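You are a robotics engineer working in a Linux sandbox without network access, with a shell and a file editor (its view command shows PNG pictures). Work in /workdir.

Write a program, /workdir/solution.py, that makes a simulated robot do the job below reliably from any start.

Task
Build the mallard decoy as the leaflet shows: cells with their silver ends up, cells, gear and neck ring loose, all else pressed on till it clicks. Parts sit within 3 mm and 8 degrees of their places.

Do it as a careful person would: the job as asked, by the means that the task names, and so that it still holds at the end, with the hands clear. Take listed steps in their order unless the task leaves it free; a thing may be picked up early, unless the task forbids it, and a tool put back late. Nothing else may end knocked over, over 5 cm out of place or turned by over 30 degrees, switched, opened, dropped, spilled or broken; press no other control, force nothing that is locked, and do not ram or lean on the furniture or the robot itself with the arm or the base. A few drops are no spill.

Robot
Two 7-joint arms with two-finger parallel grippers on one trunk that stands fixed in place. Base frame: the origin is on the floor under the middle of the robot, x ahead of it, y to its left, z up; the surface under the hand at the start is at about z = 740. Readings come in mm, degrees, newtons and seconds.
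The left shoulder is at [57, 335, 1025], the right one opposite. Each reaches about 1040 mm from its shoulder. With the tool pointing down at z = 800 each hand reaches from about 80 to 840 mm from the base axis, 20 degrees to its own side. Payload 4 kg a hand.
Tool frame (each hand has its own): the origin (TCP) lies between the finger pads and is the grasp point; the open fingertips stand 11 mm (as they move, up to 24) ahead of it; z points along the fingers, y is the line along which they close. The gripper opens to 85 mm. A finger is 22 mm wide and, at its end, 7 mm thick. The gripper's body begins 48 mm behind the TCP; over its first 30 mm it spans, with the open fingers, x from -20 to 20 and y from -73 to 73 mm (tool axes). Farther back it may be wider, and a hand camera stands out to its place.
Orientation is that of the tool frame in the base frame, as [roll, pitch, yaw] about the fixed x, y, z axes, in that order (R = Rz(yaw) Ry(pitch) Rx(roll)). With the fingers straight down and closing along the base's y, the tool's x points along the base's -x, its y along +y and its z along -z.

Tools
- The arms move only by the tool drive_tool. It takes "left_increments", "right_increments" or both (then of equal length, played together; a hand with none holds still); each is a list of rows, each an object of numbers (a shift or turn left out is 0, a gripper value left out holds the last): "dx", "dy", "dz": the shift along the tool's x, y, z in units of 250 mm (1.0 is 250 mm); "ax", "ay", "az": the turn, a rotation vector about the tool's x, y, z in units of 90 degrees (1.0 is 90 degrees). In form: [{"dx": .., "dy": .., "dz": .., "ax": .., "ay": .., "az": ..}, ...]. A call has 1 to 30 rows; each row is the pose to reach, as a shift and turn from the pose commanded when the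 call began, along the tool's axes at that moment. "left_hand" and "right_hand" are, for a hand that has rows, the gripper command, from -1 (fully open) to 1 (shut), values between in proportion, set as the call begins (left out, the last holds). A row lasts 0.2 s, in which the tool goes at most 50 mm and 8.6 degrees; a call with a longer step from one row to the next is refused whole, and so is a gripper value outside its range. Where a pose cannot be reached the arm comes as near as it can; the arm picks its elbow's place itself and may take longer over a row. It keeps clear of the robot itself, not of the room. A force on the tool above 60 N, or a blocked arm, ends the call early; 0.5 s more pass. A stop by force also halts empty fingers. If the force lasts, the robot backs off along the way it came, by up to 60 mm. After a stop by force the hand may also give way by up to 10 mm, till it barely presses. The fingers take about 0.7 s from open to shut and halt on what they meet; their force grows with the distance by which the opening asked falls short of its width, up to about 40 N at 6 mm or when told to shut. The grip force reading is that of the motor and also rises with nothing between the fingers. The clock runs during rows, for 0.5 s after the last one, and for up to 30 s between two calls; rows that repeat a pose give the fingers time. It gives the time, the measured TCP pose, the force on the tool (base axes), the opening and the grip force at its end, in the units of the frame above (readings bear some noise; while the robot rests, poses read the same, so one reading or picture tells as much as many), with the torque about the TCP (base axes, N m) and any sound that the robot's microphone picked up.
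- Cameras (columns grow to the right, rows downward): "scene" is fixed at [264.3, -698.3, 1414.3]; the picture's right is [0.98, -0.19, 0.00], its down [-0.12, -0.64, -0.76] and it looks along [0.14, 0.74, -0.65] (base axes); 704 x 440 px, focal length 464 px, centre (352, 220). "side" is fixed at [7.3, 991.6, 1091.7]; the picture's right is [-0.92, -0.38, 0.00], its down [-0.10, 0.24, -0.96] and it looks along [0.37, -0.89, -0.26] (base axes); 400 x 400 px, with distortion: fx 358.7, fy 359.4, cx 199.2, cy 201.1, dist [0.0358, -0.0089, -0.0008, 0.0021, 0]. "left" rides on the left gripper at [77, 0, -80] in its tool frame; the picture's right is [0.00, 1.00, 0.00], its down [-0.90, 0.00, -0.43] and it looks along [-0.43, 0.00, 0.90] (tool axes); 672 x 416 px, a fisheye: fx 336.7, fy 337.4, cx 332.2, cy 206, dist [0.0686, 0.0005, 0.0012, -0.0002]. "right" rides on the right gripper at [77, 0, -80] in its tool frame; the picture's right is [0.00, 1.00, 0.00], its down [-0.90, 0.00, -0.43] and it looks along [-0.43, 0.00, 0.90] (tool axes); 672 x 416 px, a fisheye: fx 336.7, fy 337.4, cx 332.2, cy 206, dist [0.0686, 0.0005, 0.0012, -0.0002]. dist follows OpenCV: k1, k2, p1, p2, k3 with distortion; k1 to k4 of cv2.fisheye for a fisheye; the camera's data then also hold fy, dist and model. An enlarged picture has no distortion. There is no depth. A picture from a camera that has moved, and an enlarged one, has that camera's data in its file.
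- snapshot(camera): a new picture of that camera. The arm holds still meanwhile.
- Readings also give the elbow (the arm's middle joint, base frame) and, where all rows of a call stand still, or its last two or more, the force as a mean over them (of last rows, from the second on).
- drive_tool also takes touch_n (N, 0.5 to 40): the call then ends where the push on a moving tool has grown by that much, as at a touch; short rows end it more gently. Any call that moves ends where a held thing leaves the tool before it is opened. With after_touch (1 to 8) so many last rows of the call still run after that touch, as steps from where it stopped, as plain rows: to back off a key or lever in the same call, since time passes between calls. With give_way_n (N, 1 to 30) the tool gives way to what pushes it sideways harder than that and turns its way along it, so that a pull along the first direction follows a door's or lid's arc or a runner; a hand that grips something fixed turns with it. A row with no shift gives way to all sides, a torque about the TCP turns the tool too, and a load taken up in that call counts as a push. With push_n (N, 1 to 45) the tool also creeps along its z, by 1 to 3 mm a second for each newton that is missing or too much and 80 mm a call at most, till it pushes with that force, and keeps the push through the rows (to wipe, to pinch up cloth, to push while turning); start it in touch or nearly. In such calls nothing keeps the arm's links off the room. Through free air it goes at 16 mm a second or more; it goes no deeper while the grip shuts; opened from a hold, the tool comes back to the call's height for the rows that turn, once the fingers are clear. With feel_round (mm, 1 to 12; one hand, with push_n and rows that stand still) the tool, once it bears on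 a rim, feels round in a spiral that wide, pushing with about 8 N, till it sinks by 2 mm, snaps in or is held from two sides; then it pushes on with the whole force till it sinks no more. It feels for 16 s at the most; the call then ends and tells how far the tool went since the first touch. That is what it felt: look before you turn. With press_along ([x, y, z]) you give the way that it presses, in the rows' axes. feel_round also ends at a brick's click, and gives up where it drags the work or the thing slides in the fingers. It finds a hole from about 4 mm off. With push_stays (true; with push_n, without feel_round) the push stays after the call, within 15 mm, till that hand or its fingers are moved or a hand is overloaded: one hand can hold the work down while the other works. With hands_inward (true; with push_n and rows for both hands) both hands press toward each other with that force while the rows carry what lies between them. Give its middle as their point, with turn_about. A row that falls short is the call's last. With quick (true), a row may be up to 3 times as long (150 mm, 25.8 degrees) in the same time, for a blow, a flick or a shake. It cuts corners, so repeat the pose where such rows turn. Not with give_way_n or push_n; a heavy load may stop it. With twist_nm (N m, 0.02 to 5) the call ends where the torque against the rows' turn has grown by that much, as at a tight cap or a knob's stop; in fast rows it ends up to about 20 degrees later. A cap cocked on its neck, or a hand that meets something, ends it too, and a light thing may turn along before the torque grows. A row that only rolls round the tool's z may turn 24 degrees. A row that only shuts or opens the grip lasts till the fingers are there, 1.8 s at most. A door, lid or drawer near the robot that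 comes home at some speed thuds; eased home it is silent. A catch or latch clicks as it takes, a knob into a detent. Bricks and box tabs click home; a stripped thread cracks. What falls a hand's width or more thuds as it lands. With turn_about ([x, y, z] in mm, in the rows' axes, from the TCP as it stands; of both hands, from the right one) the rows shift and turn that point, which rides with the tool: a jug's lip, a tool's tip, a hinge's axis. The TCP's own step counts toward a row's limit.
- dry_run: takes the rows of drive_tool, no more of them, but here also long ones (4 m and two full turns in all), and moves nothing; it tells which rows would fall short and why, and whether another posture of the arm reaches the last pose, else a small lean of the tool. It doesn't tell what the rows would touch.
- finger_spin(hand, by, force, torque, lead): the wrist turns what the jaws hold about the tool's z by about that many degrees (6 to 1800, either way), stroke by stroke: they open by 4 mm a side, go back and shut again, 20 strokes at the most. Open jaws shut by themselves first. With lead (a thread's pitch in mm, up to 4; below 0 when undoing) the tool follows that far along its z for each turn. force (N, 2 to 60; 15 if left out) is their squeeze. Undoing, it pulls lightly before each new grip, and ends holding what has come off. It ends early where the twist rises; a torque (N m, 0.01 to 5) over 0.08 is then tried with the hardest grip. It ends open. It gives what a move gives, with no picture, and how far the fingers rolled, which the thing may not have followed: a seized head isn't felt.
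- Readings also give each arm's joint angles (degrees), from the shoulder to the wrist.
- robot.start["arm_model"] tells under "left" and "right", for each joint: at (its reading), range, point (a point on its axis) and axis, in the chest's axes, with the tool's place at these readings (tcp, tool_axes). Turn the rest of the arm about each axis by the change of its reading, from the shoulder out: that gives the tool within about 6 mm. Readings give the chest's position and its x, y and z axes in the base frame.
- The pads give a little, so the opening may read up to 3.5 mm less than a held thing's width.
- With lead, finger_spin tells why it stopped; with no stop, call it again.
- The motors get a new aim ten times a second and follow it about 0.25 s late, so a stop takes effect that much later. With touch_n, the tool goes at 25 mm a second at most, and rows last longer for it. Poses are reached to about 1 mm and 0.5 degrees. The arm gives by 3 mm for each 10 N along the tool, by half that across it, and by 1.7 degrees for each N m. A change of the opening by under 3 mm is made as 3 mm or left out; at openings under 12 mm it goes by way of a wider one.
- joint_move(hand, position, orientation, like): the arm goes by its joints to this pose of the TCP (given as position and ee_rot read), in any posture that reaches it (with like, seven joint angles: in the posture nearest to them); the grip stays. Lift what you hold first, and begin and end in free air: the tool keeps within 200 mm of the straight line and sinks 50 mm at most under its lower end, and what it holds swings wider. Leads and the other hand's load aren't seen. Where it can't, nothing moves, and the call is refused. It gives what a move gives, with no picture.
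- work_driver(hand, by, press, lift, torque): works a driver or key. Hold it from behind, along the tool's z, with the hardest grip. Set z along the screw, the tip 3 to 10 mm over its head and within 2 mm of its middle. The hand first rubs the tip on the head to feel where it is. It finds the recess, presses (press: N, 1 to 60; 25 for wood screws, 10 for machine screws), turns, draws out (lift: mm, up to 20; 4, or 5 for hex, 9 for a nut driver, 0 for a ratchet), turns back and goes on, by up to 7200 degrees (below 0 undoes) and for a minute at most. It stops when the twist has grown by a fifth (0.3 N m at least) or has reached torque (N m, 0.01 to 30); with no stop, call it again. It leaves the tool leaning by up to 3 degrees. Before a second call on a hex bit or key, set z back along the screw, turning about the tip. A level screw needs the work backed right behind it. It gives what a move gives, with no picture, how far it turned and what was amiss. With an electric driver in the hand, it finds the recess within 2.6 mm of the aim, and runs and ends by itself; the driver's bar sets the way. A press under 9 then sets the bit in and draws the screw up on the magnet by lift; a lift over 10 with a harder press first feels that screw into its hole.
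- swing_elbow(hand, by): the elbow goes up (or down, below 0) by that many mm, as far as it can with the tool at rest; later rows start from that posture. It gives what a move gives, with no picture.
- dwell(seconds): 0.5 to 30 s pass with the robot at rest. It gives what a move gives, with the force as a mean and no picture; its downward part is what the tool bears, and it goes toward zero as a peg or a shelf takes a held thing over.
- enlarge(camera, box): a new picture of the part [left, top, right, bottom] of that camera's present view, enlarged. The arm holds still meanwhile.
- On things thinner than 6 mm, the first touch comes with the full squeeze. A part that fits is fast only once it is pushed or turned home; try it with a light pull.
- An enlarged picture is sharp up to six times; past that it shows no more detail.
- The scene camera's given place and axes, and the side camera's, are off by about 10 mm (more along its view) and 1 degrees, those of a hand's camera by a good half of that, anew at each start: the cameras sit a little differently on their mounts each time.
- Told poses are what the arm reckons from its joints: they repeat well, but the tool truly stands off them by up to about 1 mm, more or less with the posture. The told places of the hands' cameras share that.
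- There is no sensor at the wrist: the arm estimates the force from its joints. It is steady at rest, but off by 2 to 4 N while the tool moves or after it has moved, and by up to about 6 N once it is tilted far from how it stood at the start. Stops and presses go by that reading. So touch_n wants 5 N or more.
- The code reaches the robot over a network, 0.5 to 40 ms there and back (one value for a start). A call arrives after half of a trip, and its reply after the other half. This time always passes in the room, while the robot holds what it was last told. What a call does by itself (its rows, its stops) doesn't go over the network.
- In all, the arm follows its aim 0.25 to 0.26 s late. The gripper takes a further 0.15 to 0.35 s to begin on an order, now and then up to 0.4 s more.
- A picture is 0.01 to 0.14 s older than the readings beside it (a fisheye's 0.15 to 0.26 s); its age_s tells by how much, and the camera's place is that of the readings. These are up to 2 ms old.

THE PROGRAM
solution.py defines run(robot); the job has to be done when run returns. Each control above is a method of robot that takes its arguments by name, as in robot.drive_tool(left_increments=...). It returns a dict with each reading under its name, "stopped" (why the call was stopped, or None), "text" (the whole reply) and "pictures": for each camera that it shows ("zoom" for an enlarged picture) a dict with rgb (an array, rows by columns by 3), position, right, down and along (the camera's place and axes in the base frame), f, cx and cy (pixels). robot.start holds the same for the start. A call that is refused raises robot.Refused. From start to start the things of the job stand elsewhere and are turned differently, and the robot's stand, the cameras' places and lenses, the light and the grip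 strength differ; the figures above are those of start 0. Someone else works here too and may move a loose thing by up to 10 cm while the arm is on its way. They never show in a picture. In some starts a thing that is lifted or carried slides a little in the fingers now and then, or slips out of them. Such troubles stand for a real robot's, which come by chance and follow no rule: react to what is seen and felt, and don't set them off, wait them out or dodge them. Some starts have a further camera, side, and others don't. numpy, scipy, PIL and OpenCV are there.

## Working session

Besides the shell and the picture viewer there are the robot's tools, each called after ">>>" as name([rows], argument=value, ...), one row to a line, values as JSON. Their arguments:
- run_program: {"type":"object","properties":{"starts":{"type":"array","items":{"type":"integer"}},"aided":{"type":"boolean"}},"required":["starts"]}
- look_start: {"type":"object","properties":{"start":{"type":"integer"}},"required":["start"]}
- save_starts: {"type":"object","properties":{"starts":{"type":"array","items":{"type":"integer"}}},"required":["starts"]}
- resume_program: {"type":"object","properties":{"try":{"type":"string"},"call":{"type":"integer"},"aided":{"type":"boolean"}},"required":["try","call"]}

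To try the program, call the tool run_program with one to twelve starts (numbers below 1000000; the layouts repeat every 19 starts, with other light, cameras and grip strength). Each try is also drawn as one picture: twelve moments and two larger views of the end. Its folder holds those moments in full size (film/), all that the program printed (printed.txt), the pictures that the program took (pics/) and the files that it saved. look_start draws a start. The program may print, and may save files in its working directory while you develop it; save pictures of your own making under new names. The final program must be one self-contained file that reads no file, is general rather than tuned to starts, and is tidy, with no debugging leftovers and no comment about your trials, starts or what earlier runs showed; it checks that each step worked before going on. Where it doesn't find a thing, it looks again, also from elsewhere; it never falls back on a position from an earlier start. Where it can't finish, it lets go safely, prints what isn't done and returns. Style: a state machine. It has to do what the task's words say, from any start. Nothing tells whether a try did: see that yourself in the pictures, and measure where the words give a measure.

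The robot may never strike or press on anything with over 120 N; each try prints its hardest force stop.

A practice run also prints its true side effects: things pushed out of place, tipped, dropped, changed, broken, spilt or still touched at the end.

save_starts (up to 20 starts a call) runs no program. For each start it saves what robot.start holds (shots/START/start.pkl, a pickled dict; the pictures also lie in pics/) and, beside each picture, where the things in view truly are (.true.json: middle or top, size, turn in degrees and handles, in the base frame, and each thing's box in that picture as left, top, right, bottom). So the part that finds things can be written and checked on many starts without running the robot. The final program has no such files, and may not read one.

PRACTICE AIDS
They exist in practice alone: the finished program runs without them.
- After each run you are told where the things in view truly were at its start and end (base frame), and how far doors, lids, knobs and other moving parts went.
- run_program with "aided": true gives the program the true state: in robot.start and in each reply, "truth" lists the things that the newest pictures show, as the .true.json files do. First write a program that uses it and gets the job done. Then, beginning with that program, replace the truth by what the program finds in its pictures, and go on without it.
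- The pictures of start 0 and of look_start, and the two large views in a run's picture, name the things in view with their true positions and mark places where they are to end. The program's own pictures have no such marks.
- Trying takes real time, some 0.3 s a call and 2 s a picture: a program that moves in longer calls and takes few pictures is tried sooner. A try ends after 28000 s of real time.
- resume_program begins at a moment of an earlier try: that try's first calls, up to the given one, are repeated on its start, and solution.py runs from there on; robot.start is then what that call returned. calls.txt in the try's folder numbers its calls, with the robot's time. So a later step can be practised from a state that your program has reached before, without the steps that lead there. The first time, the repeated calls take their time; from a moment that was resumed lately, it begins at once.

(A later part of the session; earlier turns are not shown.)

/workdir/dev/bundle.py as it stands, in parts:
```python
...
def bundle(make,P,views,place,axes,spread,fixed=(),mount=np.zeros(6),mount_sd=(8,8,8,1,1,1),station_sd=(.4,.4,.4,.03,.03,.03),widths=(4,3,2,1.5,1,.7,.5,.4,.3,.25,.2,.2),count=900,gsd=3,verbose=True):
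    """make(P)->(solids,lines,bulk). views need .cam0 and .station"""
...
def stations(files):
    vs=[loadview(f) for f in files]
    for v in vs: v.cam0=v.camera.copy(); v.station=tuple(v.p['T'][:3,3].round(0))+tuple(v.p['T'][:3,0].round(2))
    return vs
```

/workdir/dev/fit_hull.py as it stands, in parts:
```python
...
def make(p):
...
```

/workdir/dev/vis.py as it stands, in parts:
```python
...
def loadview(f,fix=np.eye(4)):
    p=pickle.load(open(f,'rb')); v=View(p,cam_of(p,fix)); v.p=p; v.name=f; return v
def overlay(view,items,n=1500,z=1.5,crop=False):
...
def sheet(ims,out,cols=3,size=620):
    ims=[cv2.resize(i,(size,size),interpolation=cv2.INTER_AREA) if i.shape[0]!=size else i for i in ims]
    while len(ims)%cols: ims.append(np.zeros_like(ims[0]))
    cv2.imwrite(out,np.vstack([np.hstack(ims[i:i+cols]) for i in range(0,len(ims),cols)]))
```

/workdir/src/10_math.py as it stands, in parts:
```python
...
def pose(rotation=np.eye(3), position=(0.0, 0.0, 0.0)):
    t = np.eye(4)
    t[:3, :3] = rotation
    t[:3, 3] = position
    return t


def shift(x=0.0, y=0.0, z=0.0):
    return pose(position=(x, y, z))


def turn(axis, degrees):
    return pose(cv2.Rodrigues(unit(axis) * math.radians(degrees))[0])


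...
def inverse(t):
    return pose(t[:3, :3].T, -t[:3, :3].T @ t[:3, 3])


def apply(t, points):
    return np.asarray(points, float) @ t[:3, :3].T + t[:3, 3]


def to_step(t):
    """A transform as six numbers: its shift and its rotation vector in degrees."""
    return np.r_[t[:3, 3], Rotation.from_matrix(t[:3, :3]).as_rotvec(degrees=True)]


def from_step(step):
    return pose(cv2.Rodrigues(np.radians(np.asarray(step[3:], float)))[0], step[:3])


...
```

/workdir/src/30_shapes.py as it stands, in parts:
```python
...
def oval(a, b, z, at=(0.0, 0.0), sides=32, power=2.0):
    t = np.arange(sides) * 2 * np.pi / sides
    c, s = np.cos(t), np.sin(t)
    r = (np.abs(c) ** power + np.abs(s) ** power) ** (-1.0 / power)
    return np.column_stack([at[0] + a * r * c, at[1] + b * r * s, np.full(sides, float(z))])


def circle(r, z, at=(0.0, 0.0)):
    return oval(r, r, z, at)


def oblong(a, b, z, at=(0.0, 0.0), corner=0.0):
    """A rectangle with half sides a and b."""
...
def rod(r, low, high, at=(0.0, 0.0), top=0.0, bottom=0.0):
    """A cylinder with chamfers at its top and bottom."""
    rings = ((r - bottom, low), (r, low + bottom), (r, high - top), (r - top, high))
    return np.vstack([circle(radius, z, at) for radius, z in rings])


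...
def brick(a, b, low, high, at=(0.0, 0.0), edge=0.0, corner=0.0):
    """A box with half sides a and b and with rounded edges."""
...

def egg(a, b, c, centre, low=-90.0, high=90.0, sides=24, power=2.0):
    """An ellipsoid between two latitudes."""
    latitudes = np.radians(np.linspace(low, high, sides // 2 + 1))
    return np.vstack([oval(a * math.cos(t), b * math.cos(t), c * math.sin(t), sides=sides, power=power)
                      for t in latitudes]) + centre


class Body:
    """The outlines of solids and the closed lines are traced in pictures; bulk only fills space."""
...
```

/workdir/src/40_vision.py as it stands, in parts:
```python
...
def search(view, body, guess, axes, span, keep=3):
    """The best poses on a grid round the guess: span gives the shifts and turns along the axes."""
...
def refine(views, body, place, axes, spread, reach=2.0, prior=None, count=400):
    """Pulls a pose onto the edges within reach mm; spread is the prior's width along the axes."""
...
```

View /workdir/view/m1.png

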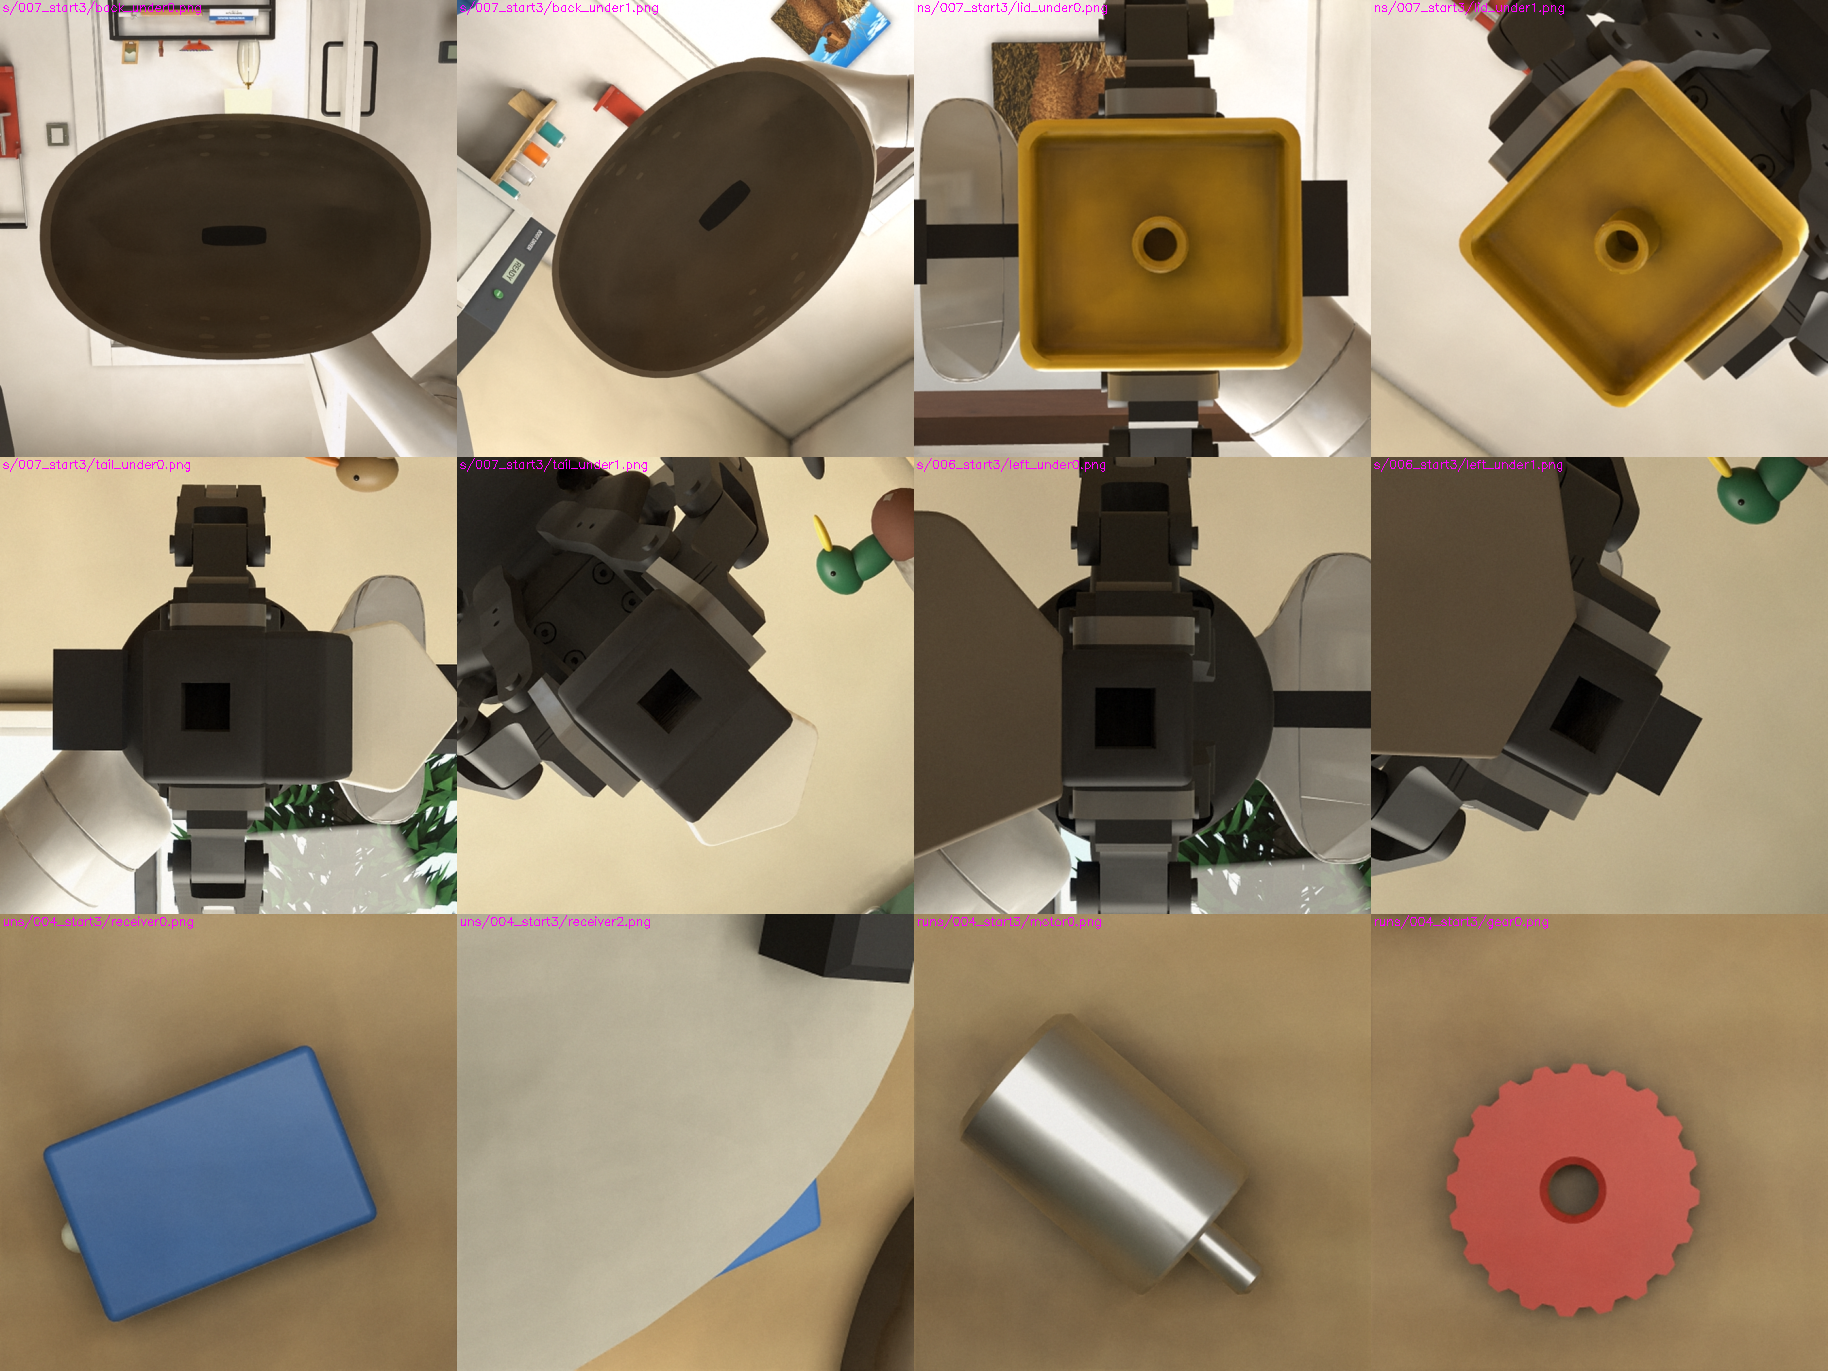

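```bash
cd /workdir; cat >> src/30_shapes.py <<'E'
E
python - <<'E'
s=open('/workdir/src/30_shapes.py').read()
s=s.replace('''def egg(''','''def slab(corners, thickness, edge):
    """A plate on a convex outline in the x-y plane, with rounded edges."""
    ball = egg(edge, edge, edge, (0.0, 0.0, 0.0), sides=8)
    inner = [(x, y, z) for x, y in corners for z in (edge - thickness / 2, thickness / 2 - edge)]
    return (np.array(inner)[:, None] + ball).reshape(-1, 3)


def cog(teeth, root, tip, z):
    angles = (np.arange(teeth)[:, None] + [-0.27, -0.15, 0.15, 0.27]).ravel() * 2 * np.pi / teeth
    radii = np.tile([root, tip, tip, root], teeth)
    return np.column_stack([radii * np.cos(angles), radii * np.sin(angles), np.full(len(radii), z)])


def egg(''')
open('/workdir/src/30_shapes.py','w').write(s)
E
cat > dev/fit_parts.py <<'E'
from bundle import *
o=lambda p:type('o',(),p)
ML=np.array([0.67,-4.71,3.76,.25,.21,-.13])
def cell(p):
    g=o(p); return [rod(g.r,0,g.h,top=g.ch,bottom=g.ch),rod(g.nr,g.h,g.nh,top=.3)],[circle(g.r+.02,g.band),circle(g.r,g.h-g.ch)]
def gear(p):
    g=o(p); return [],[cog(20,g.root,g.tip,g.h),circle(g.r1,g.h)],[rod(g.root-.3,0,g.h)]
def ring(p):
    g=o(p); return [rod(g.r,0,g.h,top=g.ch,bottom=g.ch)],[circle(g.r1,g.h),circle(g.r-g.ch,g.h)]
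def lid(p):
    g=o(p); return [brick(g.a,g.b,0,g.h,edge=g.e,corner=g.c)],[]
def motor(p):
    g=o(p); return [rod(g.r,0,g.h,top=g.ch,bottom=g.ch),rod(g.sr,g.h,g.sh,top=g.sc)],[circle(g.r,g.ch),circle(g.r,g.h-g.ch)]
def receiver(p):
    g=o(p); return [brick(g.a,g.b,0,g.h,edge=g.e),egg(g.r,g.r,g.r,(0,0,g.z),sides=12)],[]
def back(p):
    g=o(p)
    t=np.radians(np.linspace(0,88,12))
    dome=np.vstack([oval(g.a*np.cos(u)**(2/g.q),g.b*np.cos(u)**(2/g.q),g.h*np.sin(u)**(2/g.q),sides=40,power=g.pw) for u in t])
    handle=apply(turn(X,90),slab([(-g.x0,44),(g.x0,44),(g.x1,g.top-g.e),(-g.x1,g.top-g.e)],g.t,g.e))
    return [dome,handle],[]
def head(p):
    g=o(p)
    bill=apply(shift(g.bx,0,g.bz)@turn(Y,g.ba),brick(g.bl,g.bw,-g.bt,g.bt,edge=2.5,corner=g.bc))
    bump=apply(shift(g.ux,0,g.uz)@turn(Y,g.ua),egg(g.ul,g.uw,g.ut,(0,0,0),sides=12))
    return [rod(g.r,0,32),egg(g.a,g.b,g.c,(g.x,0,g.z)),bill,bump]+[egg(g.er,g.er,g.er,(g.ex,s*g.ey,g.ez),sides=12) for s in(1,-1)],[circle(g.hr,0)]
def tail(p):
    g=o(p)
    wedge=apply(turn(X,90),slab([(g.w0,g.e),(g.w0,g.h-g.e),(g.w1,g.z1),(g.w2,g.z2)],2*g.b,g.e))
    fan=apply(shift(g.fx,0,g.fz)@turn(Y,g.fa),slab([(12,g.f0),(0,g.f1),(-g.fl,g.f2),(-g.fl,-g.f2),(0,-g.f1),(12,-g.f0)],g.ft,1.2))
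    return [brick(g.a,g.b,0,g.h,edge=g.e),wedge,fan],[]
def wing(p,s=1):
    g=o(p)
    plate=slab([(g.x0,g.y0),(g.x1,g.y1),(g.x2,g.y2),(g.x3,g.y3),(g.x4,g.y4),(g.x5,g.y5),(g.x6,g.y6),(g.x7,g.y7)],g.t,1)+[0,0,g.z]
    zt=g.z+g.t/2+.05; L=[oblong(a,(g.s1-g.s0)/2,zt,(g.sx,(g.s1+g.s0)/2)) for a in(g.sa,g.sb)]
    return [q*[1,s,1] for q in(brick(g.a,g.a,0,g.h,edge=g.e),plate)],[q*[1,s,1] for q in L]
tr={}
for t in pickle.load(open('shots/3/pics/000_scene.true.json','rb')) if 0 else json.load(open('shots/3/pics/000_scene.true.json'))['things']: tr.setdefault(t['name'].split()[-1] if 'wing' not in t['name'].split()[-1] else t['name'].split()[0],t)
def at(n): t=tr[n]; return shift(t['centre'][0],t['centre'][1],740)@turn(Z,t['yaw'])
S={
'cell':(cell,dict(r=7,h=48.5,ch=.5,nr=2.6,nh=50,band=33),np.eye(4),0,()),
'gear':(gear,dict(root=15.5,tip=16.5,h=9,r1=4.3),np.eye(4),9,()),
'lid':(lid,dict(a=24.5,b=27.5,h=13,e=2,c=4),np.eye(4),0,()),
'motor':(motor,dict(r=13,h=38,ch=1,sr=3,sh=50,sc=1),shift(0,0,13)@turn(Y,90)@shift(0,0,-25),180,()),
'receiver':(receiver,dict(a=8,b=13,h=38,e=1.2,r=2.5,z=38),shift(0,0,8)@turn(Y,90)@shift(0,0,-20),180,()),
'back':(back,dict(a=88,b=55,h=53,q=2.5,pw=2.4,x0=30,x1=18,top=73,t=12,e=2),np.eye(4),0,()),
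'ring':(ring,dict(r=18.5,h=9,ch=.5,r1=8.7),np.eye(4),0,()),
'head':(head,dict(r=18,a=30.5,b=21.5,c=24,x=4,z=41,bx=46,bz=33,ba=14,bl=20,bw=9.5,bt=3.3,bc=7,ux=36,uz=38,ua=25,ul=15,uw=9,ut=7,er=3.3,ex=18,ey=17,ez=48,hr=8.5),shift(-24.5,32.5,19.5)@turn(X,84),0,()),
'tail':(tail,dict(a=14,b=17,h=21,e=1.5,w0=-13,w1=-34,z1=27,w2=-32,z2=10,fx=-41,fz=22,fa=15,f0=14,f1=19.5,fl=19,f2=2,ft=3),shift(22,0,0),0,()),
'left':(wing,dict(a=12,h=21,e=2,x0=-13,y0=13,x1=-35,y1=32,x2=-36,y2=94,x3=-20,y3=138,x4=-13,y4=139,x5=15,y5=114,x6=29,y6=55,x7=14,y7=13,t=3,z=1.5,sx=-21,sa=8.3,sb=11.5,s0=34,s1=88),shift(0,-63,0),0,()),
}
def init(name,vs,m):
    mk,P,rest,span,fx=S[name]; B=Body(*mk(P)); T=at(name)@rest
    for v in vs: v.camera=v.cam0@from_step(m)
    ax=pose(position=apply(T,B.centre)); c,st=search(vs[1],B,T,ax,(8,8,0,0,0,max(span,6)),4)
    fs=[refine(vs,B,t,ax,(5,5,.5,0,0,5),st) for t in c]; f=max(fs,key=lambda f:f.support)
    return f.place,pose(position=apply(f.place,B.centre))
if __name__=='__main__':
    ims=[]; MR=pickle.load(open('dev/mr.pkl','rb')) if os.path.exists('dev/mr.pkl') else np.zeros(6)
    for name in sys.argv[1:]:
        mk,P,rest,span,fx=S[name]; vs=stations([f'runs/004_start3/{name}{i}.pkl' for i in range(4)])
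        if name=='receiver': del vs[2]
        left=name in('cell','gear','lid','motor','receiver','back'); m=ML if left else MR
        print('==',name); T,ax=init(name,vs,m)
        w=(1,.7,.5,.4,.3,.2,.2,.15,.15) if name not in('head','tail','left','back') else (2,2,1.5,1.5,1,1,.7,.7,.5,.5,.3,.3,.2,.2)
        sp=(5,5,.3,0,0,5) if name!='head' else (5,5,3,5,5,5)
        P,T,m2,s=bundle(mk,P,vs,T,ax,sp,fixed=fx,mount=m,mount_sd=(.3,.3,.3,.03,.03,.03) if left or name!='ring' else (8,8,8,.5,.5,.5),widths=w if name!='ring' else (4,3,2,1.5)+w,gsd=.7)
        print('in truth frame',to_step(inverse(at(name))@T))
        if name=='ring': pickle.dump(m2,open('dev/mr.pkl','wb')); MR=m2
        B=Body(*mk(P)); ims+=[overlay(v,[(B,T)],crop=True,n=700) for v in (vs*2)[:4]]
        pickle.dump((P,T),open(f'dev/fit_{name}.pkl','wb'))
    sheet(ims,'view/m1.png',4,min(480,1900*4//len(ims)))
E
time python dev/fit_parts.py cell gear lid motor receiver ring
```

```text
== cell
support 0.84 pose [-1.96  0.81  0.12 -0.    0.   -3.43] mount [ 0.78 -4.9   3.75  0.24  0.22 -0.13] +- [0.29 0.29 0.3  0.03 0.03 0.03]
stations [0.4  0.55 0.16 0.02 0.01 0.  ]
r=7.04, h=48.47(0.3), ch=0.14(0.2), nr=2.50, nh=50.17(0.2), band=34.51(0.2)
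in truth frame [ 0.08  0.82  0.96  0.    0.   -4.02]
== gear
support 0.26 pose [-1.85 -0.47  0.01 -0.   -0.    0.05] mount [ 0.7  -4.76  3.76  0.26  0.21 -0.13] +- [0.29 0.29 0.3  0.03 0.03 0.03]
stations [0.33 0.33 0.03 0.01 0.01 0.  ]
root=15.61, tip=16.84, h=9.46(0.4), r1=4.43
in truth frame [-2.42  0.04  0.81  0.    0.   -9.08]
== lid
support 0.93 pose [ 0.22  0.77 -0.31 -0.   -0.   -0.04] mount [ 0.82 -4.74  3.79  0.25  0.22 -0.13] +- [0.27 0.28 0.3  0.03 0.03 0.03]
stations [1.38 0.45 0.22 0.01 0.03 0.  ]
a=24.27, b=27.29, h=14.06(0.3), e=1.96(0.3), c=4.80(0.2)
in truth frame [ 0.71  0.7  -0.63 -0.   -0.    0.2 ]
== motor
support 0.72 pose [ 0.27  1.29  0.24 -0.    0.   -0.05] mount [ 0.6  -4.78  3.77  0.25  0.21 -0.13] +- [0.28 0.28 0.3  0.03 0.03 0.03]
stations [0.61 0.45 0.09 0.01 0.01 0.  ]
r=12.99, h=36.35(0.2), ch=0.16, sr=3.01, sh=48.50(0.3), sc=0.86(0.3)
in truth frame [-24.22  -0.05  12.78  -0.33  90.     0.33]
== receiver
support 0.91 pose [-1.09  0.68 -0.3   0.   -0.    0.15] mount [ 0.59 -4.8   3.74  0.25  0.2  -0.13] +- [0.29 0.28 0.3  0.03 0.03 0.03]
stations [1.07 0.22 0.28 0.01 0.02 0.  ]
a=7.58, b=12.48(0.2), h=38.54(0.3), e=-0.27(0.2), r=2.72(0.4), z=38.72(0.5)
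in truth frame [  19.11    0.45    8.71  126.98    0.66 -126.98]
== ring
support 0.97 pose [-1.78  0.34 -0.14 -0.   -0.    2.59] mount [-1.    0.34 -5.77  0.46  0.44  0.05] +- [4.34 1.5  5.64 0.21 0.34 0.4 ]
stations [0.34 0.23 0.09 0.01 0.01 0.  ]
r=19.21(0.5), h=8.41(0.2), ch=-0.32(0.5), r1=8.16(0.7)
in truth frame [ 3.22  5.23  2.67 -0.   -0.    0.39]
real	0m2.641s
user	0m4.105s
sys	0m0.112s
```

View /workdir/view/m1.png

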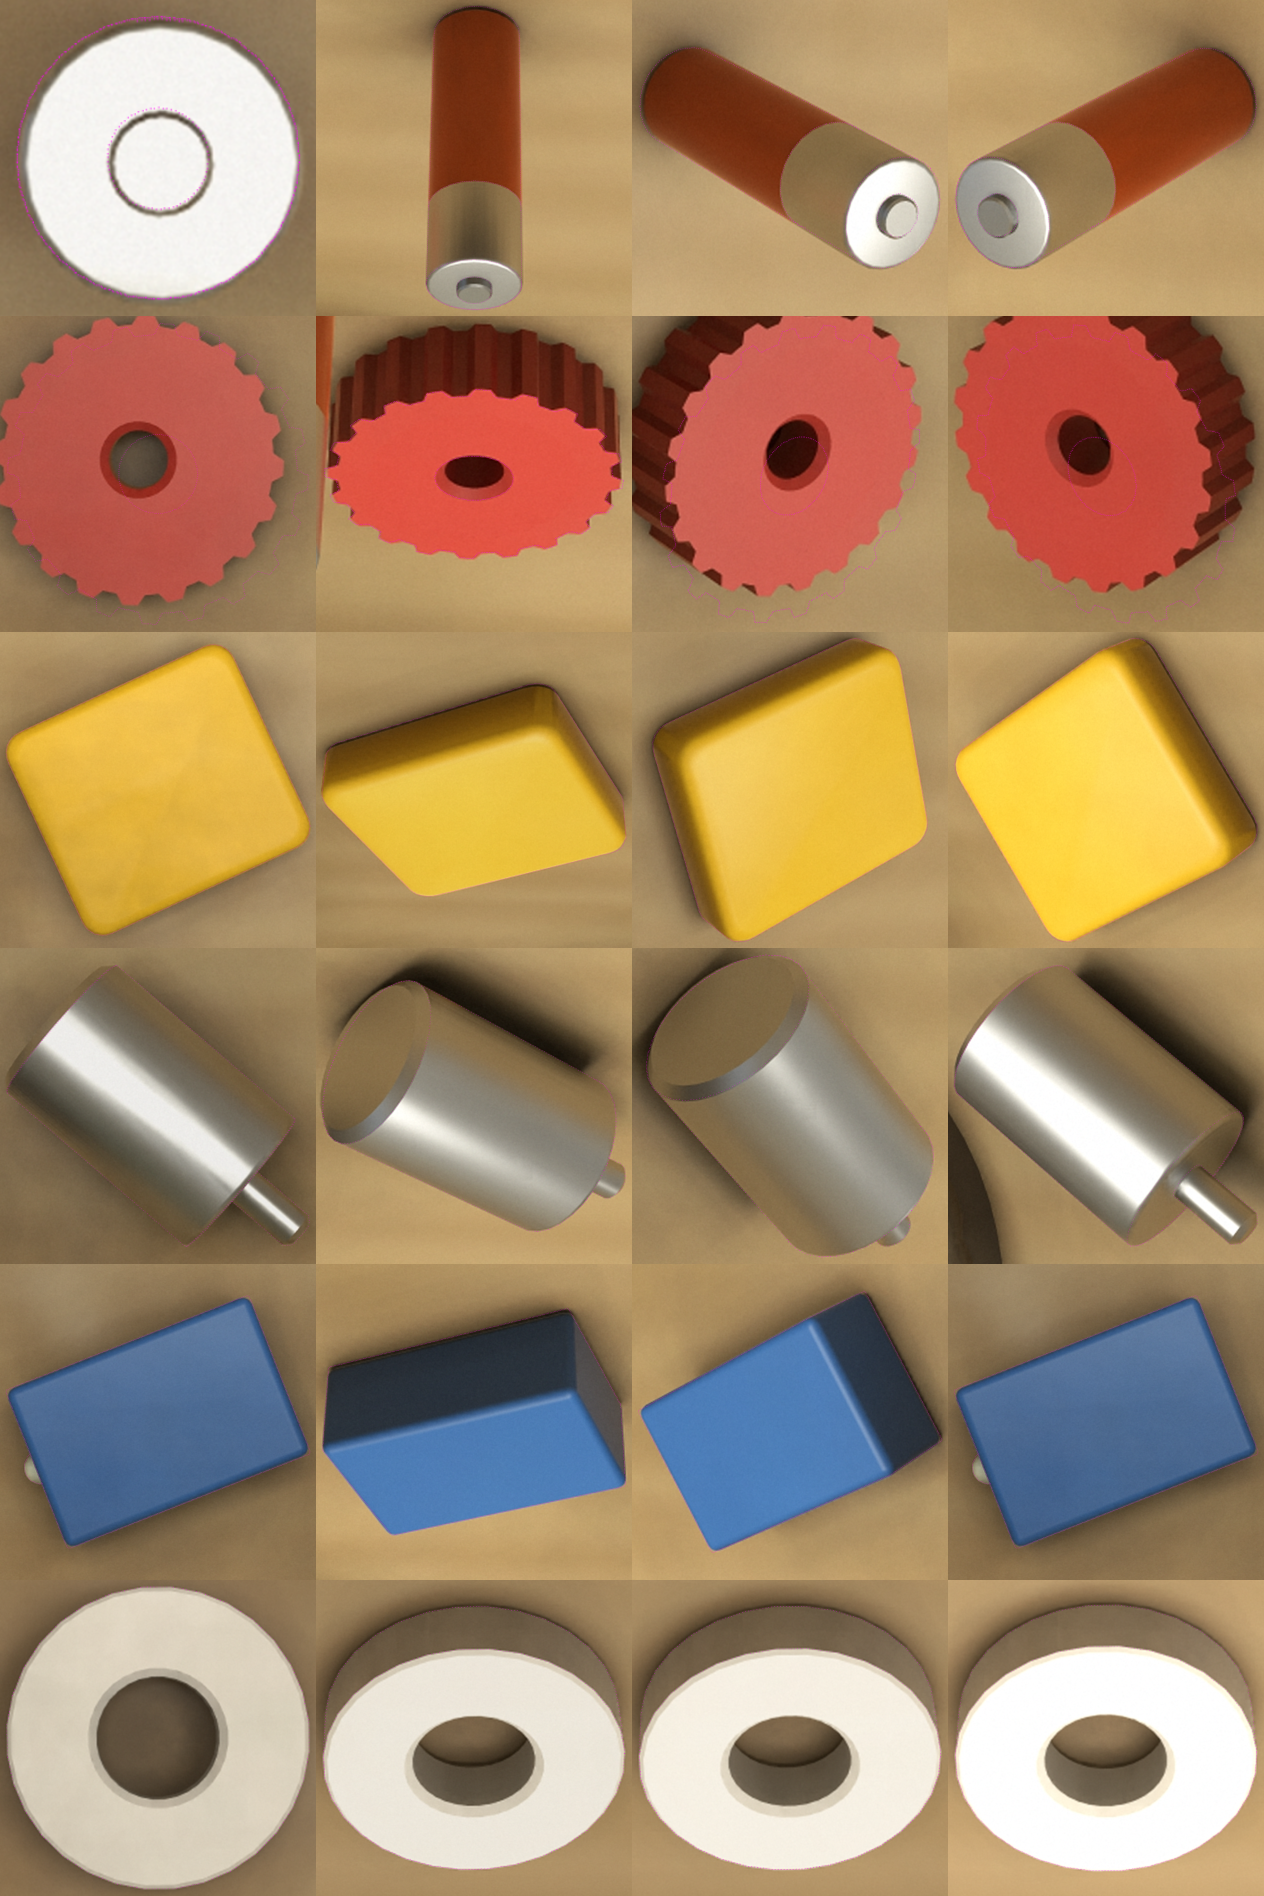

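```bash
cd /workdir; cat > dev/t1.py <<'E'
from fit_parts import *
for name in('lid','cell','motor','gear'):
    mk,P,rest,span,fx=S[name]; B=Body(*mk(P)); vs=stations([f'runs/004_start3/{name}{i}.pkl' for i in range(4)])
    for v in vs:
        v.camera=v.cam0@from_step(ML); T=pickle.load(open(f'dev/fit_{name}.pkl','rb'))[1]; T[2,3]=740+rest[2,3]; ax=pose(position=apply(T,B.centre))
        c,st=search(v,B,T,ax,(8,8,0,0,0,9),3); f=max([refine([v],B,t,ax,(5,5,.01,0,0,5),st) for t in c],key=lambda f:f.support)
        print(name,apply(f.place,B.centre),'%.2f'%f.support,'told-nom',v.p['position']-v.cam0[:3,3],'along',v.cam0[:3,2],'cam',v.cam0[:3,3],'toolx',v.p['T'][:3,0])
for f in sorted(glob.glob('runs/008_start3/h*all.pkl')):
    v=loadview(f); print(f,v.p['position']-v.camera[:3,3])
E
python dev/t1.py
```

```text
lid [431.18 159.99 746.5 ] 0.75 told-nom [-1.03  0.04 -1.32] along [-0.  0. -1.] cam [430.33 156.46 976.02] toolx [-0.9  -0.    0.43]
lid [430.39 155.9  746.5 ] 0.80 told-nom [-0.78 -0.02 -1.35] along [ 0.8  0.  -0.6] cam [222.18 156.52 901.45] toolx [-0.88 -0.   -0.47]
lid [430.46 157.08 746.5 ] 0.82 told-nom [-0.9   0.33 -1.24] along [ 0.24  0.58 -0.78] cam [366.6    5.57 948.04] toolx [-0.97 -0.25  0.07]
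lid [429.94 157.35 746.5 ] 0.81 told-nom [-1.18 -0.03 -1.15] along [ 0.25 -0.58 -0.77] cam [366.78 308.83 947.95] toolx [-0.97  0.25  0.05]
cell [323.02  69.46 765.  ] 0.81 told-nom [-1.06 -0.1  -1.19] along [ 0.  0. -1.] cam [322.76  69.   994.39] toolx [-0.9  -0.    0.43]
cell [325.41  67.97 765.  ] 0.69 told-nom [-0.74 -0.23 -1.34] along [ 0.8 -0.  -0.6] cam [114.54  69.23 921.74] toolx [-0.89 -0.   -0.46]
cell [321.82  69.55 765.  ] 0.73 told-nom [-0.76  0.28 -1.45] along [ 0.24  0.58 -0.77] cam [260.56 -83.38 966.05] toolx [-0.97 -0.25  0.06]
cell [322.67  67.26 765.  ] 0.74 told-nom [-0.62  0.12 -1.37] along [ 0.24 -0.59 -0.77] cam [260.82 221.38 966.67] toolx [-0.97  0.25  0.06]
motor [548.98 405.37 753.  ] 0.43 told-nom [-0.86  0.24 -1.39] along [ 0. -0. -1.] cam [549.16 405.66 982.99] toolx [-0.9   0.    0.43]
motor [548.56 405.23 753.  ] 0.81 told-nom [-0.74  0.02 -1.64] along [ 0.8 -0.  -0.6] cam [340.34 406.38 909.84] toolx [-0.89  0.   -0.46]
motor [548.08 407.24 753.  ] 0.78 told-nom [-0.83 -0.02 -1.24] along [ 0.24  0.58 -0.78] cam [486.93 254.92 954.64] toolx [-0.97 -0.25  0.07]
motor [549.32 406.18 753.  ] 0.76 told-nom [-1.03 -0.18 -1.34] along [ 0.25 -0.58 -0.78] cam [485.33 556.88 956.54] toolx [-0.97  0.25  0.06]
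gear [341.86 -10.47 744.5 ] 0.75 told-nom [-0.58 -0.16 -1.23] along [ 0.    0.01 -1.  ] cam [341.88  -9.24 973.53] toolx [-0.9  -0.    0.43]
gear [346.18  -7.31 744.5 ] 0.65 told-nom [-1.08  0.19 -1.35] along [ 0.8 -0.  -0.6] cam [132.78  -6.99 900.15] toolx [-0.88 -0.   -0.47]
gear [340.75  -7.46 744.5 ] 0.83 told-nom [-0.86  0.2  -1.58] along [ 0.24  0.58 -0.78] cam [ 277.26 -160.6   946.48] toolx [-0.97 -0.25  0.07]
gear [341.11 -11.25 744.5 ] 0.59 told-nom [-0.71  0.09 -1.57] along [ 0.25 -0.58 -0.77] cam [278.11 144.51 945.17] toolx [-0.97  0.25  0.06]
runs/008_start3/ho0_all.pkl [-0.81  0.35 -1.28]
runs/008_start3/ho1_all.pkl [-1.01 -0.17 -1.31]
runs/008_start3/ho3_all.pkl [-0.81 -0.24 -1.31]
runs/008_start3/ho4_all.pkl [-0.94  0.34 -1.34]
runs/008_start3/ho5_all.pkl [-0.97 -0.07 -1.35]
runs/008_start3/ho6_all.pkl [-0.91  0.3  -1.07]
runs/008_start3/hr0_all.pkl [-1.08  0.11 -1.37]
runs/008_start3/hr1_all.pkl [-1.45  0.25 -1.2 ]
runs/008_start3/hr2_all.pkl [-0.9  -0.07 -0.97]
runs/008_start3/hr3_all.pkl [-0.99 -0.11 -1.4 ]
```

```bash
cd /workdir; cat > dev/t2.py <<'E'
from fit_hull import *
P,T,m=pickle.load(open('dev/hull2.pkl','rb')); B=Body(*make(P)); ax=T@shift(0,0,85)
for f in sorted(glob.glob('runs/008_start3/h*.pkl'),key=lambda f:(f[:19],os.path.getmtime(f))):
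    v=loadview(f,from_step(m)); r=refine([v],B,T,ax,(5,5,5,1,1,1),4,count=800)
    print(f[16:],to_step(inverse(ax)@r.place@shift(0,0,85)),'%.2f'%r.support,v.p.get('age_s'))
E
python dev/t2.py; head -30 runs/004_start3/calls.txt | cut -c1-200
```

```text
ho0_all.pkl [ 0.17 -1.05  0.67 -0.12  0.07 -0.04] 0.89 0.239
ho0_rear.pkl [ 0.04 -1.09  0.66 -0.04  0.05 -0.04] 0.94 0.236
ho0_front.pkl [-0.14 -1.    0.51 -0.07  0.03 -0.04] 0.88 0.242
ho1_all.pkl [ 0.22 -0.2   0.17  0.05  0.01  0.01] 0.90 0.23
ho1_rear.pkl [ 0.08 -0.15  0.29  0.01  0.08  0.03] 0.90 0.236
ho1_front.pkl [ 0.26 -0.08  0.18  0.01 -0.02  0.05] 0.90 0.233
ho3_all.pkl [-0.78  0.34  0.68  0.08  0.    0.01] 0.87 0.215
ho3_rear.pkl [-0.2  -0.12  0.37  0.02 -0.   -0.09] 0.89 0.222
ho3_front.pkl [ 0.13 -0.58  0.21 -0.04 -0.   -0.14] 0.90 0.228
ho4_all.pkl [ 0.55 -0.01 -0.86  0.1   0.04  0.12] 0.89 0.224
ho4_rear.pkl [ 0.08  0.02 -1.32  0.01 -0.02  0.07] 0.91 0.24
ho4_front.pkl [-0.07 -0.19 -1.23  0.11  0.05  0.1 ] 0.86 0.237
ho5_all.pkl [ 0.33 -0.16  0.05 -0.07 -0.01 -0.06] 0.88 0.22
ho5_rear.pkl [ 0.02 -0.09 -0.08 -0.03 -0.02 -0.09] 0.90 0.227
ho5_front.pkl [-0.12 -0.12 -0.45 -0.04 -0.05 -0.07] 0.86 0.243
ho6_all.pkl [ 0.03  0.27  0.44  0.05  0.08 -0.01] 0.83 0.233
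ho6_rear.pkl [-0.08  0.39 -0.01 -0.   -0.03  0.03] 0.85 0.216
ho6_front.pkl [ 0.09 -0.02  0.2   0.    0.02  0.05] 0.84 0.223
hr0_all.pkl [-0.16  0.37 -0.23 -0.09  0.1   0.29] 0.93 0.22
hr0_rear.pkl [-0.34  0.43 -0.37 -0.1   0.02  0.15] 0.94 0.227
hr0_front.pkl [-0.38  0.5  -0.4  -0.03  0.11  0.02] 0.92 0.233
hr1_all.pkl [ 0.03  0.5   0.4   0.12  0.03 -0.01] 0.93 0.246
hr1_rear.pkl [-0.04  0.49  0.13  0.01  0.01 -0.06] 0.95 0.219
hr1_front.pkl [ 0.04  0.48  0.1   0.06 -0.07 -0.04] 0.92 0.226
hr2_all.pkl [-0.17 -0.19 -0.14  0.03 -0.03 -0.03] 0.92 0.229
hr2_rear.pkl [-0.3  -0.12 -0.14  0.09 -0.02 -0.02] 0.94 0.236
hr2_front.pkl [-0.22 -0.12 -0.16 -0.01 -0.1  -0.02] 0.93 0.242
hr3_all.pkl [-0.11  0.28 -0.16  0.08 -0.03 -0.04] 0.93 0.245
hr3_rear.pkl [-0.14  0.21 -0.03  0.01 -0.04 -0.03] 0.93 0.228
hr3_front.pkl [-0.07  0.12 -0.19  0.03  0.06 -0.04] 0.94 0.225
1 1.9 s drive_tool
2 1.9 s enlarge
3 4.4 s drive_tool
4 4.4 s enlarge
5 6.5 s drive_tool
6 6.5 s enlarge
7 9.7 s drive_tool
8 9.7 s enlarge
9 11.3 s drive_tool
10 11.3 s enlarge
11 13.5 s drive_tool
12 13.5 s enlarge
13 15.6 s drive_tool
14 15.6 s enlarge
15 18.1 s drive_tool
16 18.1 s enlarge
17 19.7 s drive_tool
18 19.7 s enlarge
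19 22.5 s drive_tool
20 22.5 s enlarge
21 24.9 s drive_tool
22 24.9 s enlarge
23 28.0 s drive_tool
24 28.0 s enlarge
25 30.4 s drive_tool
26 30.4 s enlarge
27 32.9 s drive_tool
28 32.9 s enlarge
29 34.9 s drive_tool
30 34.9 s enlarge
```

```bash
cd /workdir
python - <<'E'
s=open('dev/fit_parts.py').read()
s=s.replace('''    return f.place,pose(position=apply(f.place,B.centre))''','''    c,st=search(vs[0],B,T,ax,(10,10,0,0,0,max(span,6)),4)
    f=max([refine(vs[:1],B,t,ax,(5,5,.01,0,0,5),st) for t in c],key=lambda f:f.support); ax=pose(position=apply(f.place,B.centre))
    for v in vs[1:]:
        c,st=search(v,B,f.place,ax,(12,12,0,0,0,0),1); r=refine([v],B,c[0],ax,(5,5,.01,0,0,0),st)
        v.cam0=f.place@inverse(r.place)@v.cam0
    return f.place,ax''')
s=s.replace("if left or name!='ring' else (8,8,8,.5,.5,.5),widths=w if name!='ring' else (4,3,2,1.5)+w,gsd=.7)",",widths=w,gsd=.7,station_sd=(2,2,1,.1,.1,.1))")
s=s.replace("if name=='ring': pickle.dump(m2,open('dev/mr.pkl','wb')); MR=m2","pass")
s=s.replace("MR=pickle.load(open('dev/mr.pkl','rb')) if os.path.exists('dev/mr.pkl') else np.zeros(6)","MR=np.zeros(6)")
s=s.replace("[rod(g.r,0,g.h,top=g.ch,bottom=g.ch),rod(g.sr,g.h,g.sh,top=g.sc)],[circle(g.r,g.ch),circle(g.r,g.h-g.ch)]","[rod(g.r,0,g.h,top=g.c2,bottom=g.ch),rod(g.sr,g.h,g.sh,top=g.sc)],[circle(g.r,g.ch),circle(g.r,g.h-g.c2)]").replace("dict(r=13,h=38,ch=1,sr=3,sh=50,sc=1)","dict(r=13,h=38,ch=1.5,c2=.3,sr=3,sh=50,sc=1)")
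open('dev/fit_parts.py','w').write(s)
E
python dev/fit_parts.py cell gear lid motor receiver ring | grep -v stations;  python dev/fit_parts.py head tail left back
```

```text
== cell
support 0.86 pose [-1.21  0.81 -0.04 -0.    0.    1.11] mount [ 0.72 -4.79  3.76  0.24  0.21 -0.13] +- [0.3  0.3  0.3  0.03 0.03 0.03]
r=7.07, h=48.53(0.3), ch=0.07(0.2), nr=2.51, nh=50.29(0.3), band=34.56(0.2)
in truth frame [ 1.53  0.82 -0.04  0.   -0.    7.45]
== gear
support 0.80 pose [-1.25  1.3  -0.03 -0.   -0.   -0.04] mount [ 0.75 -4.83  3.74  0.26  0.22 -0.13] +- [0.3  0.3  0.3  0.03 0.03 0.03]
root=15.63, tip=16.80, h=7.54(0.6), r1=4.40
in truth frame [ 0.51  1.12 -0.03 -0.   -0.    8.96]
== lid
support 0.93 pose [-0.67  0.43 -0.03 -0.   -0.    0.05] mount [ 0.7  -4.73  3.76  0.25  0.21 -0.13] +- [0.29 0.3  0.3  0.03 0.03 0.03]
a=24.23, b=27.25, h=14.24(0.4), e=2.20(0.3), c=4.88(0.2)
in truth frame [ 1.91  2.89 -0.03 -0.    0.    0.19]
== motor
support 0.75 pose [ 0.17  0.39  0.01  0.   -0.    0.12] mount [ 0.69 -4.7   3.77  0.25  0.21 -0.13] +- [0.29 0.3  0.3  0.03 0.03 0.03]
r=12.98, h=37.70(0.2), ch=1.54, c2=0.21, sr=3.01, sh=49.78(0.3), sc=0.80(0.4)
in truth frame [-25.08  -0.46  13.01  -0.34  90.     0.34]
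== receiver
support 0.94 pose [-1.68  0.6  -0.02  0.   -0.   -0.32] mount [ 0.67 -4.78  3.75  0.25  0.21 -0.13] +- [0.3  0.3  0.3  0.03 0.03 0.03]
a=7.50, b=12.20(0.2), h=38.26(0.3), e=-0.56(0.2), r=2.68(0.4), z=38.73(0.5)
in truth frame [  18.17    2.06    7.98  126.97    0.68 -126.97]
== ring
support 0.96 pose [-0.14 -0.22  0.03 -0.   -0.   -3.86] mount [-0.   -0.08 -0.    0.01  0.    0.  ] +- [0.3  0.3  0.3  0.03 0.03 0.03]
r=18.98(0.5), h=8.33, ch=-0.37(0.5), r1=7.86(0.7)
in truth frame [  4.68   4.18   0.03   0.    -0.   -10.19]
== head
support 0.83 pose [ 0.67 -2.25 -0.51  2.85 -9.95 -0.86] mount [-0.17  0.07  0.    0.   -0.01  0.  ] +- [0.29 0.3  0.3  0.03 0.03 0.03]
stations [1.1  2.05 1.64 0.02 0.02 0.02]
r=18.18, a=30.41(0.2), b=22.10(0.2), c=25.32(0.2), x=3.24(0.2), z=39.93(0.2), bx=45.55(0.4), bz=32.80(0.3), ba=13.24(0.4), bl=19.73(0.4), bw=10.47(0.2), bt=3.20, bc=7.41(0.5), ux=36.17(0.4), uz=37.90(0.3), ua=24.67(0.6), ul=16.23(0.6), uw=9.39(0.4), ut=7.10(0.2), er=3.29(0.2), ex=14.65(0.3), ey=17.80(0.5), ez=48.78(0.3), hr=8.69(0.3)
in truth frame [-24.67  31.84  22.9   84.37   8.4   -7.61]
== tail
support 0.86 pose [-0.37 -0.02 -0.01 -0.    0.   -0.31] mount [-0.05 -0.02 -0.01  0.    0.    0.  ] +- [0.3  0.3  0.3  0.03 0.03 0.03]
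stations [0.74 0.4  0.4  0.02 0.   0.02]
a=14.73(0.4), b=17.41, h=21.52(0.3), e=1.40(0.3), w0=-14.36(0.5), w1=-35.02(0.4), z1=23.94(0.2), w2=-27.56(0.4), z2=7.26(0.6), fx=-45.44(0.4), fz=25.25(0.2), fa=17.00(0.5), f0=17.76(0.2), f1=20.10(0.2), fl=15.57(0.2), f2=2.00(0.2), ft=2.65(0.3)
in truth frame [20.72  5.44 -0.01  0.    0.    0.81]
== left
support 0.83 pose [ 0.16 -1.87 -0.04  0.    0.   -0.05] mount [-0.11 -0.01 -0.02  0.   -0.01  0.  ] +- [0.29 0.3  0.29 0.03 0.03 0.03]
stations [0.59 0.3  0.85 0.   0.02 0.02]
a=12.34, h=22.11(0.3), e=1.98(0.3), x0=-15.16(0.4), y0=13.32(0.3), x1=-36.01(0.2), y1=31.31(0.3), x2=-36.04(0.3), y2=93.52(0.5), x3=-20.10(0.4), y3=139.68(0.5), x4=-14.09(0.5), y4=141.37(0.4), x5=17.86(0.3), y5=112.88(0.4), x6=30.02(0.2), y6=51.82(0.3), x7=14.36(0.2), y7=13.26(0.3), t=2.61(0.3), z=3.44(0.2), sx=-22.28(0.7), sa=9.81(0.7), sb=9.81(0.7), s0=32.90(0.7), s1=86.93(0.7)
in truth frame [ -1.26 -63.78  -0.04   0.     0.     0.29]
== back
support 0.70 pose [-1.75  0.08 -0.02 -0.   -0.   -0.58] mount [ 0.68 -4.83  3.75  0.26  0.21 -0.12] +- [0.29 0.3  0.3  0.03 0.03 0.03]
stations [0.25 0.18 1.28 0.03 0.01 0.05]
a=88.38(0.2), b=55.58, h=54.16(0.4), q=2.45, pw=2.30, x0=34.21(0.4), x1=19.49(0.3), top=72.40(0.3), t=12.15, e=1.98(0.3)
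in truth frame [-1.44 -1.79 -0.02  0.   -0.    0.25]
```

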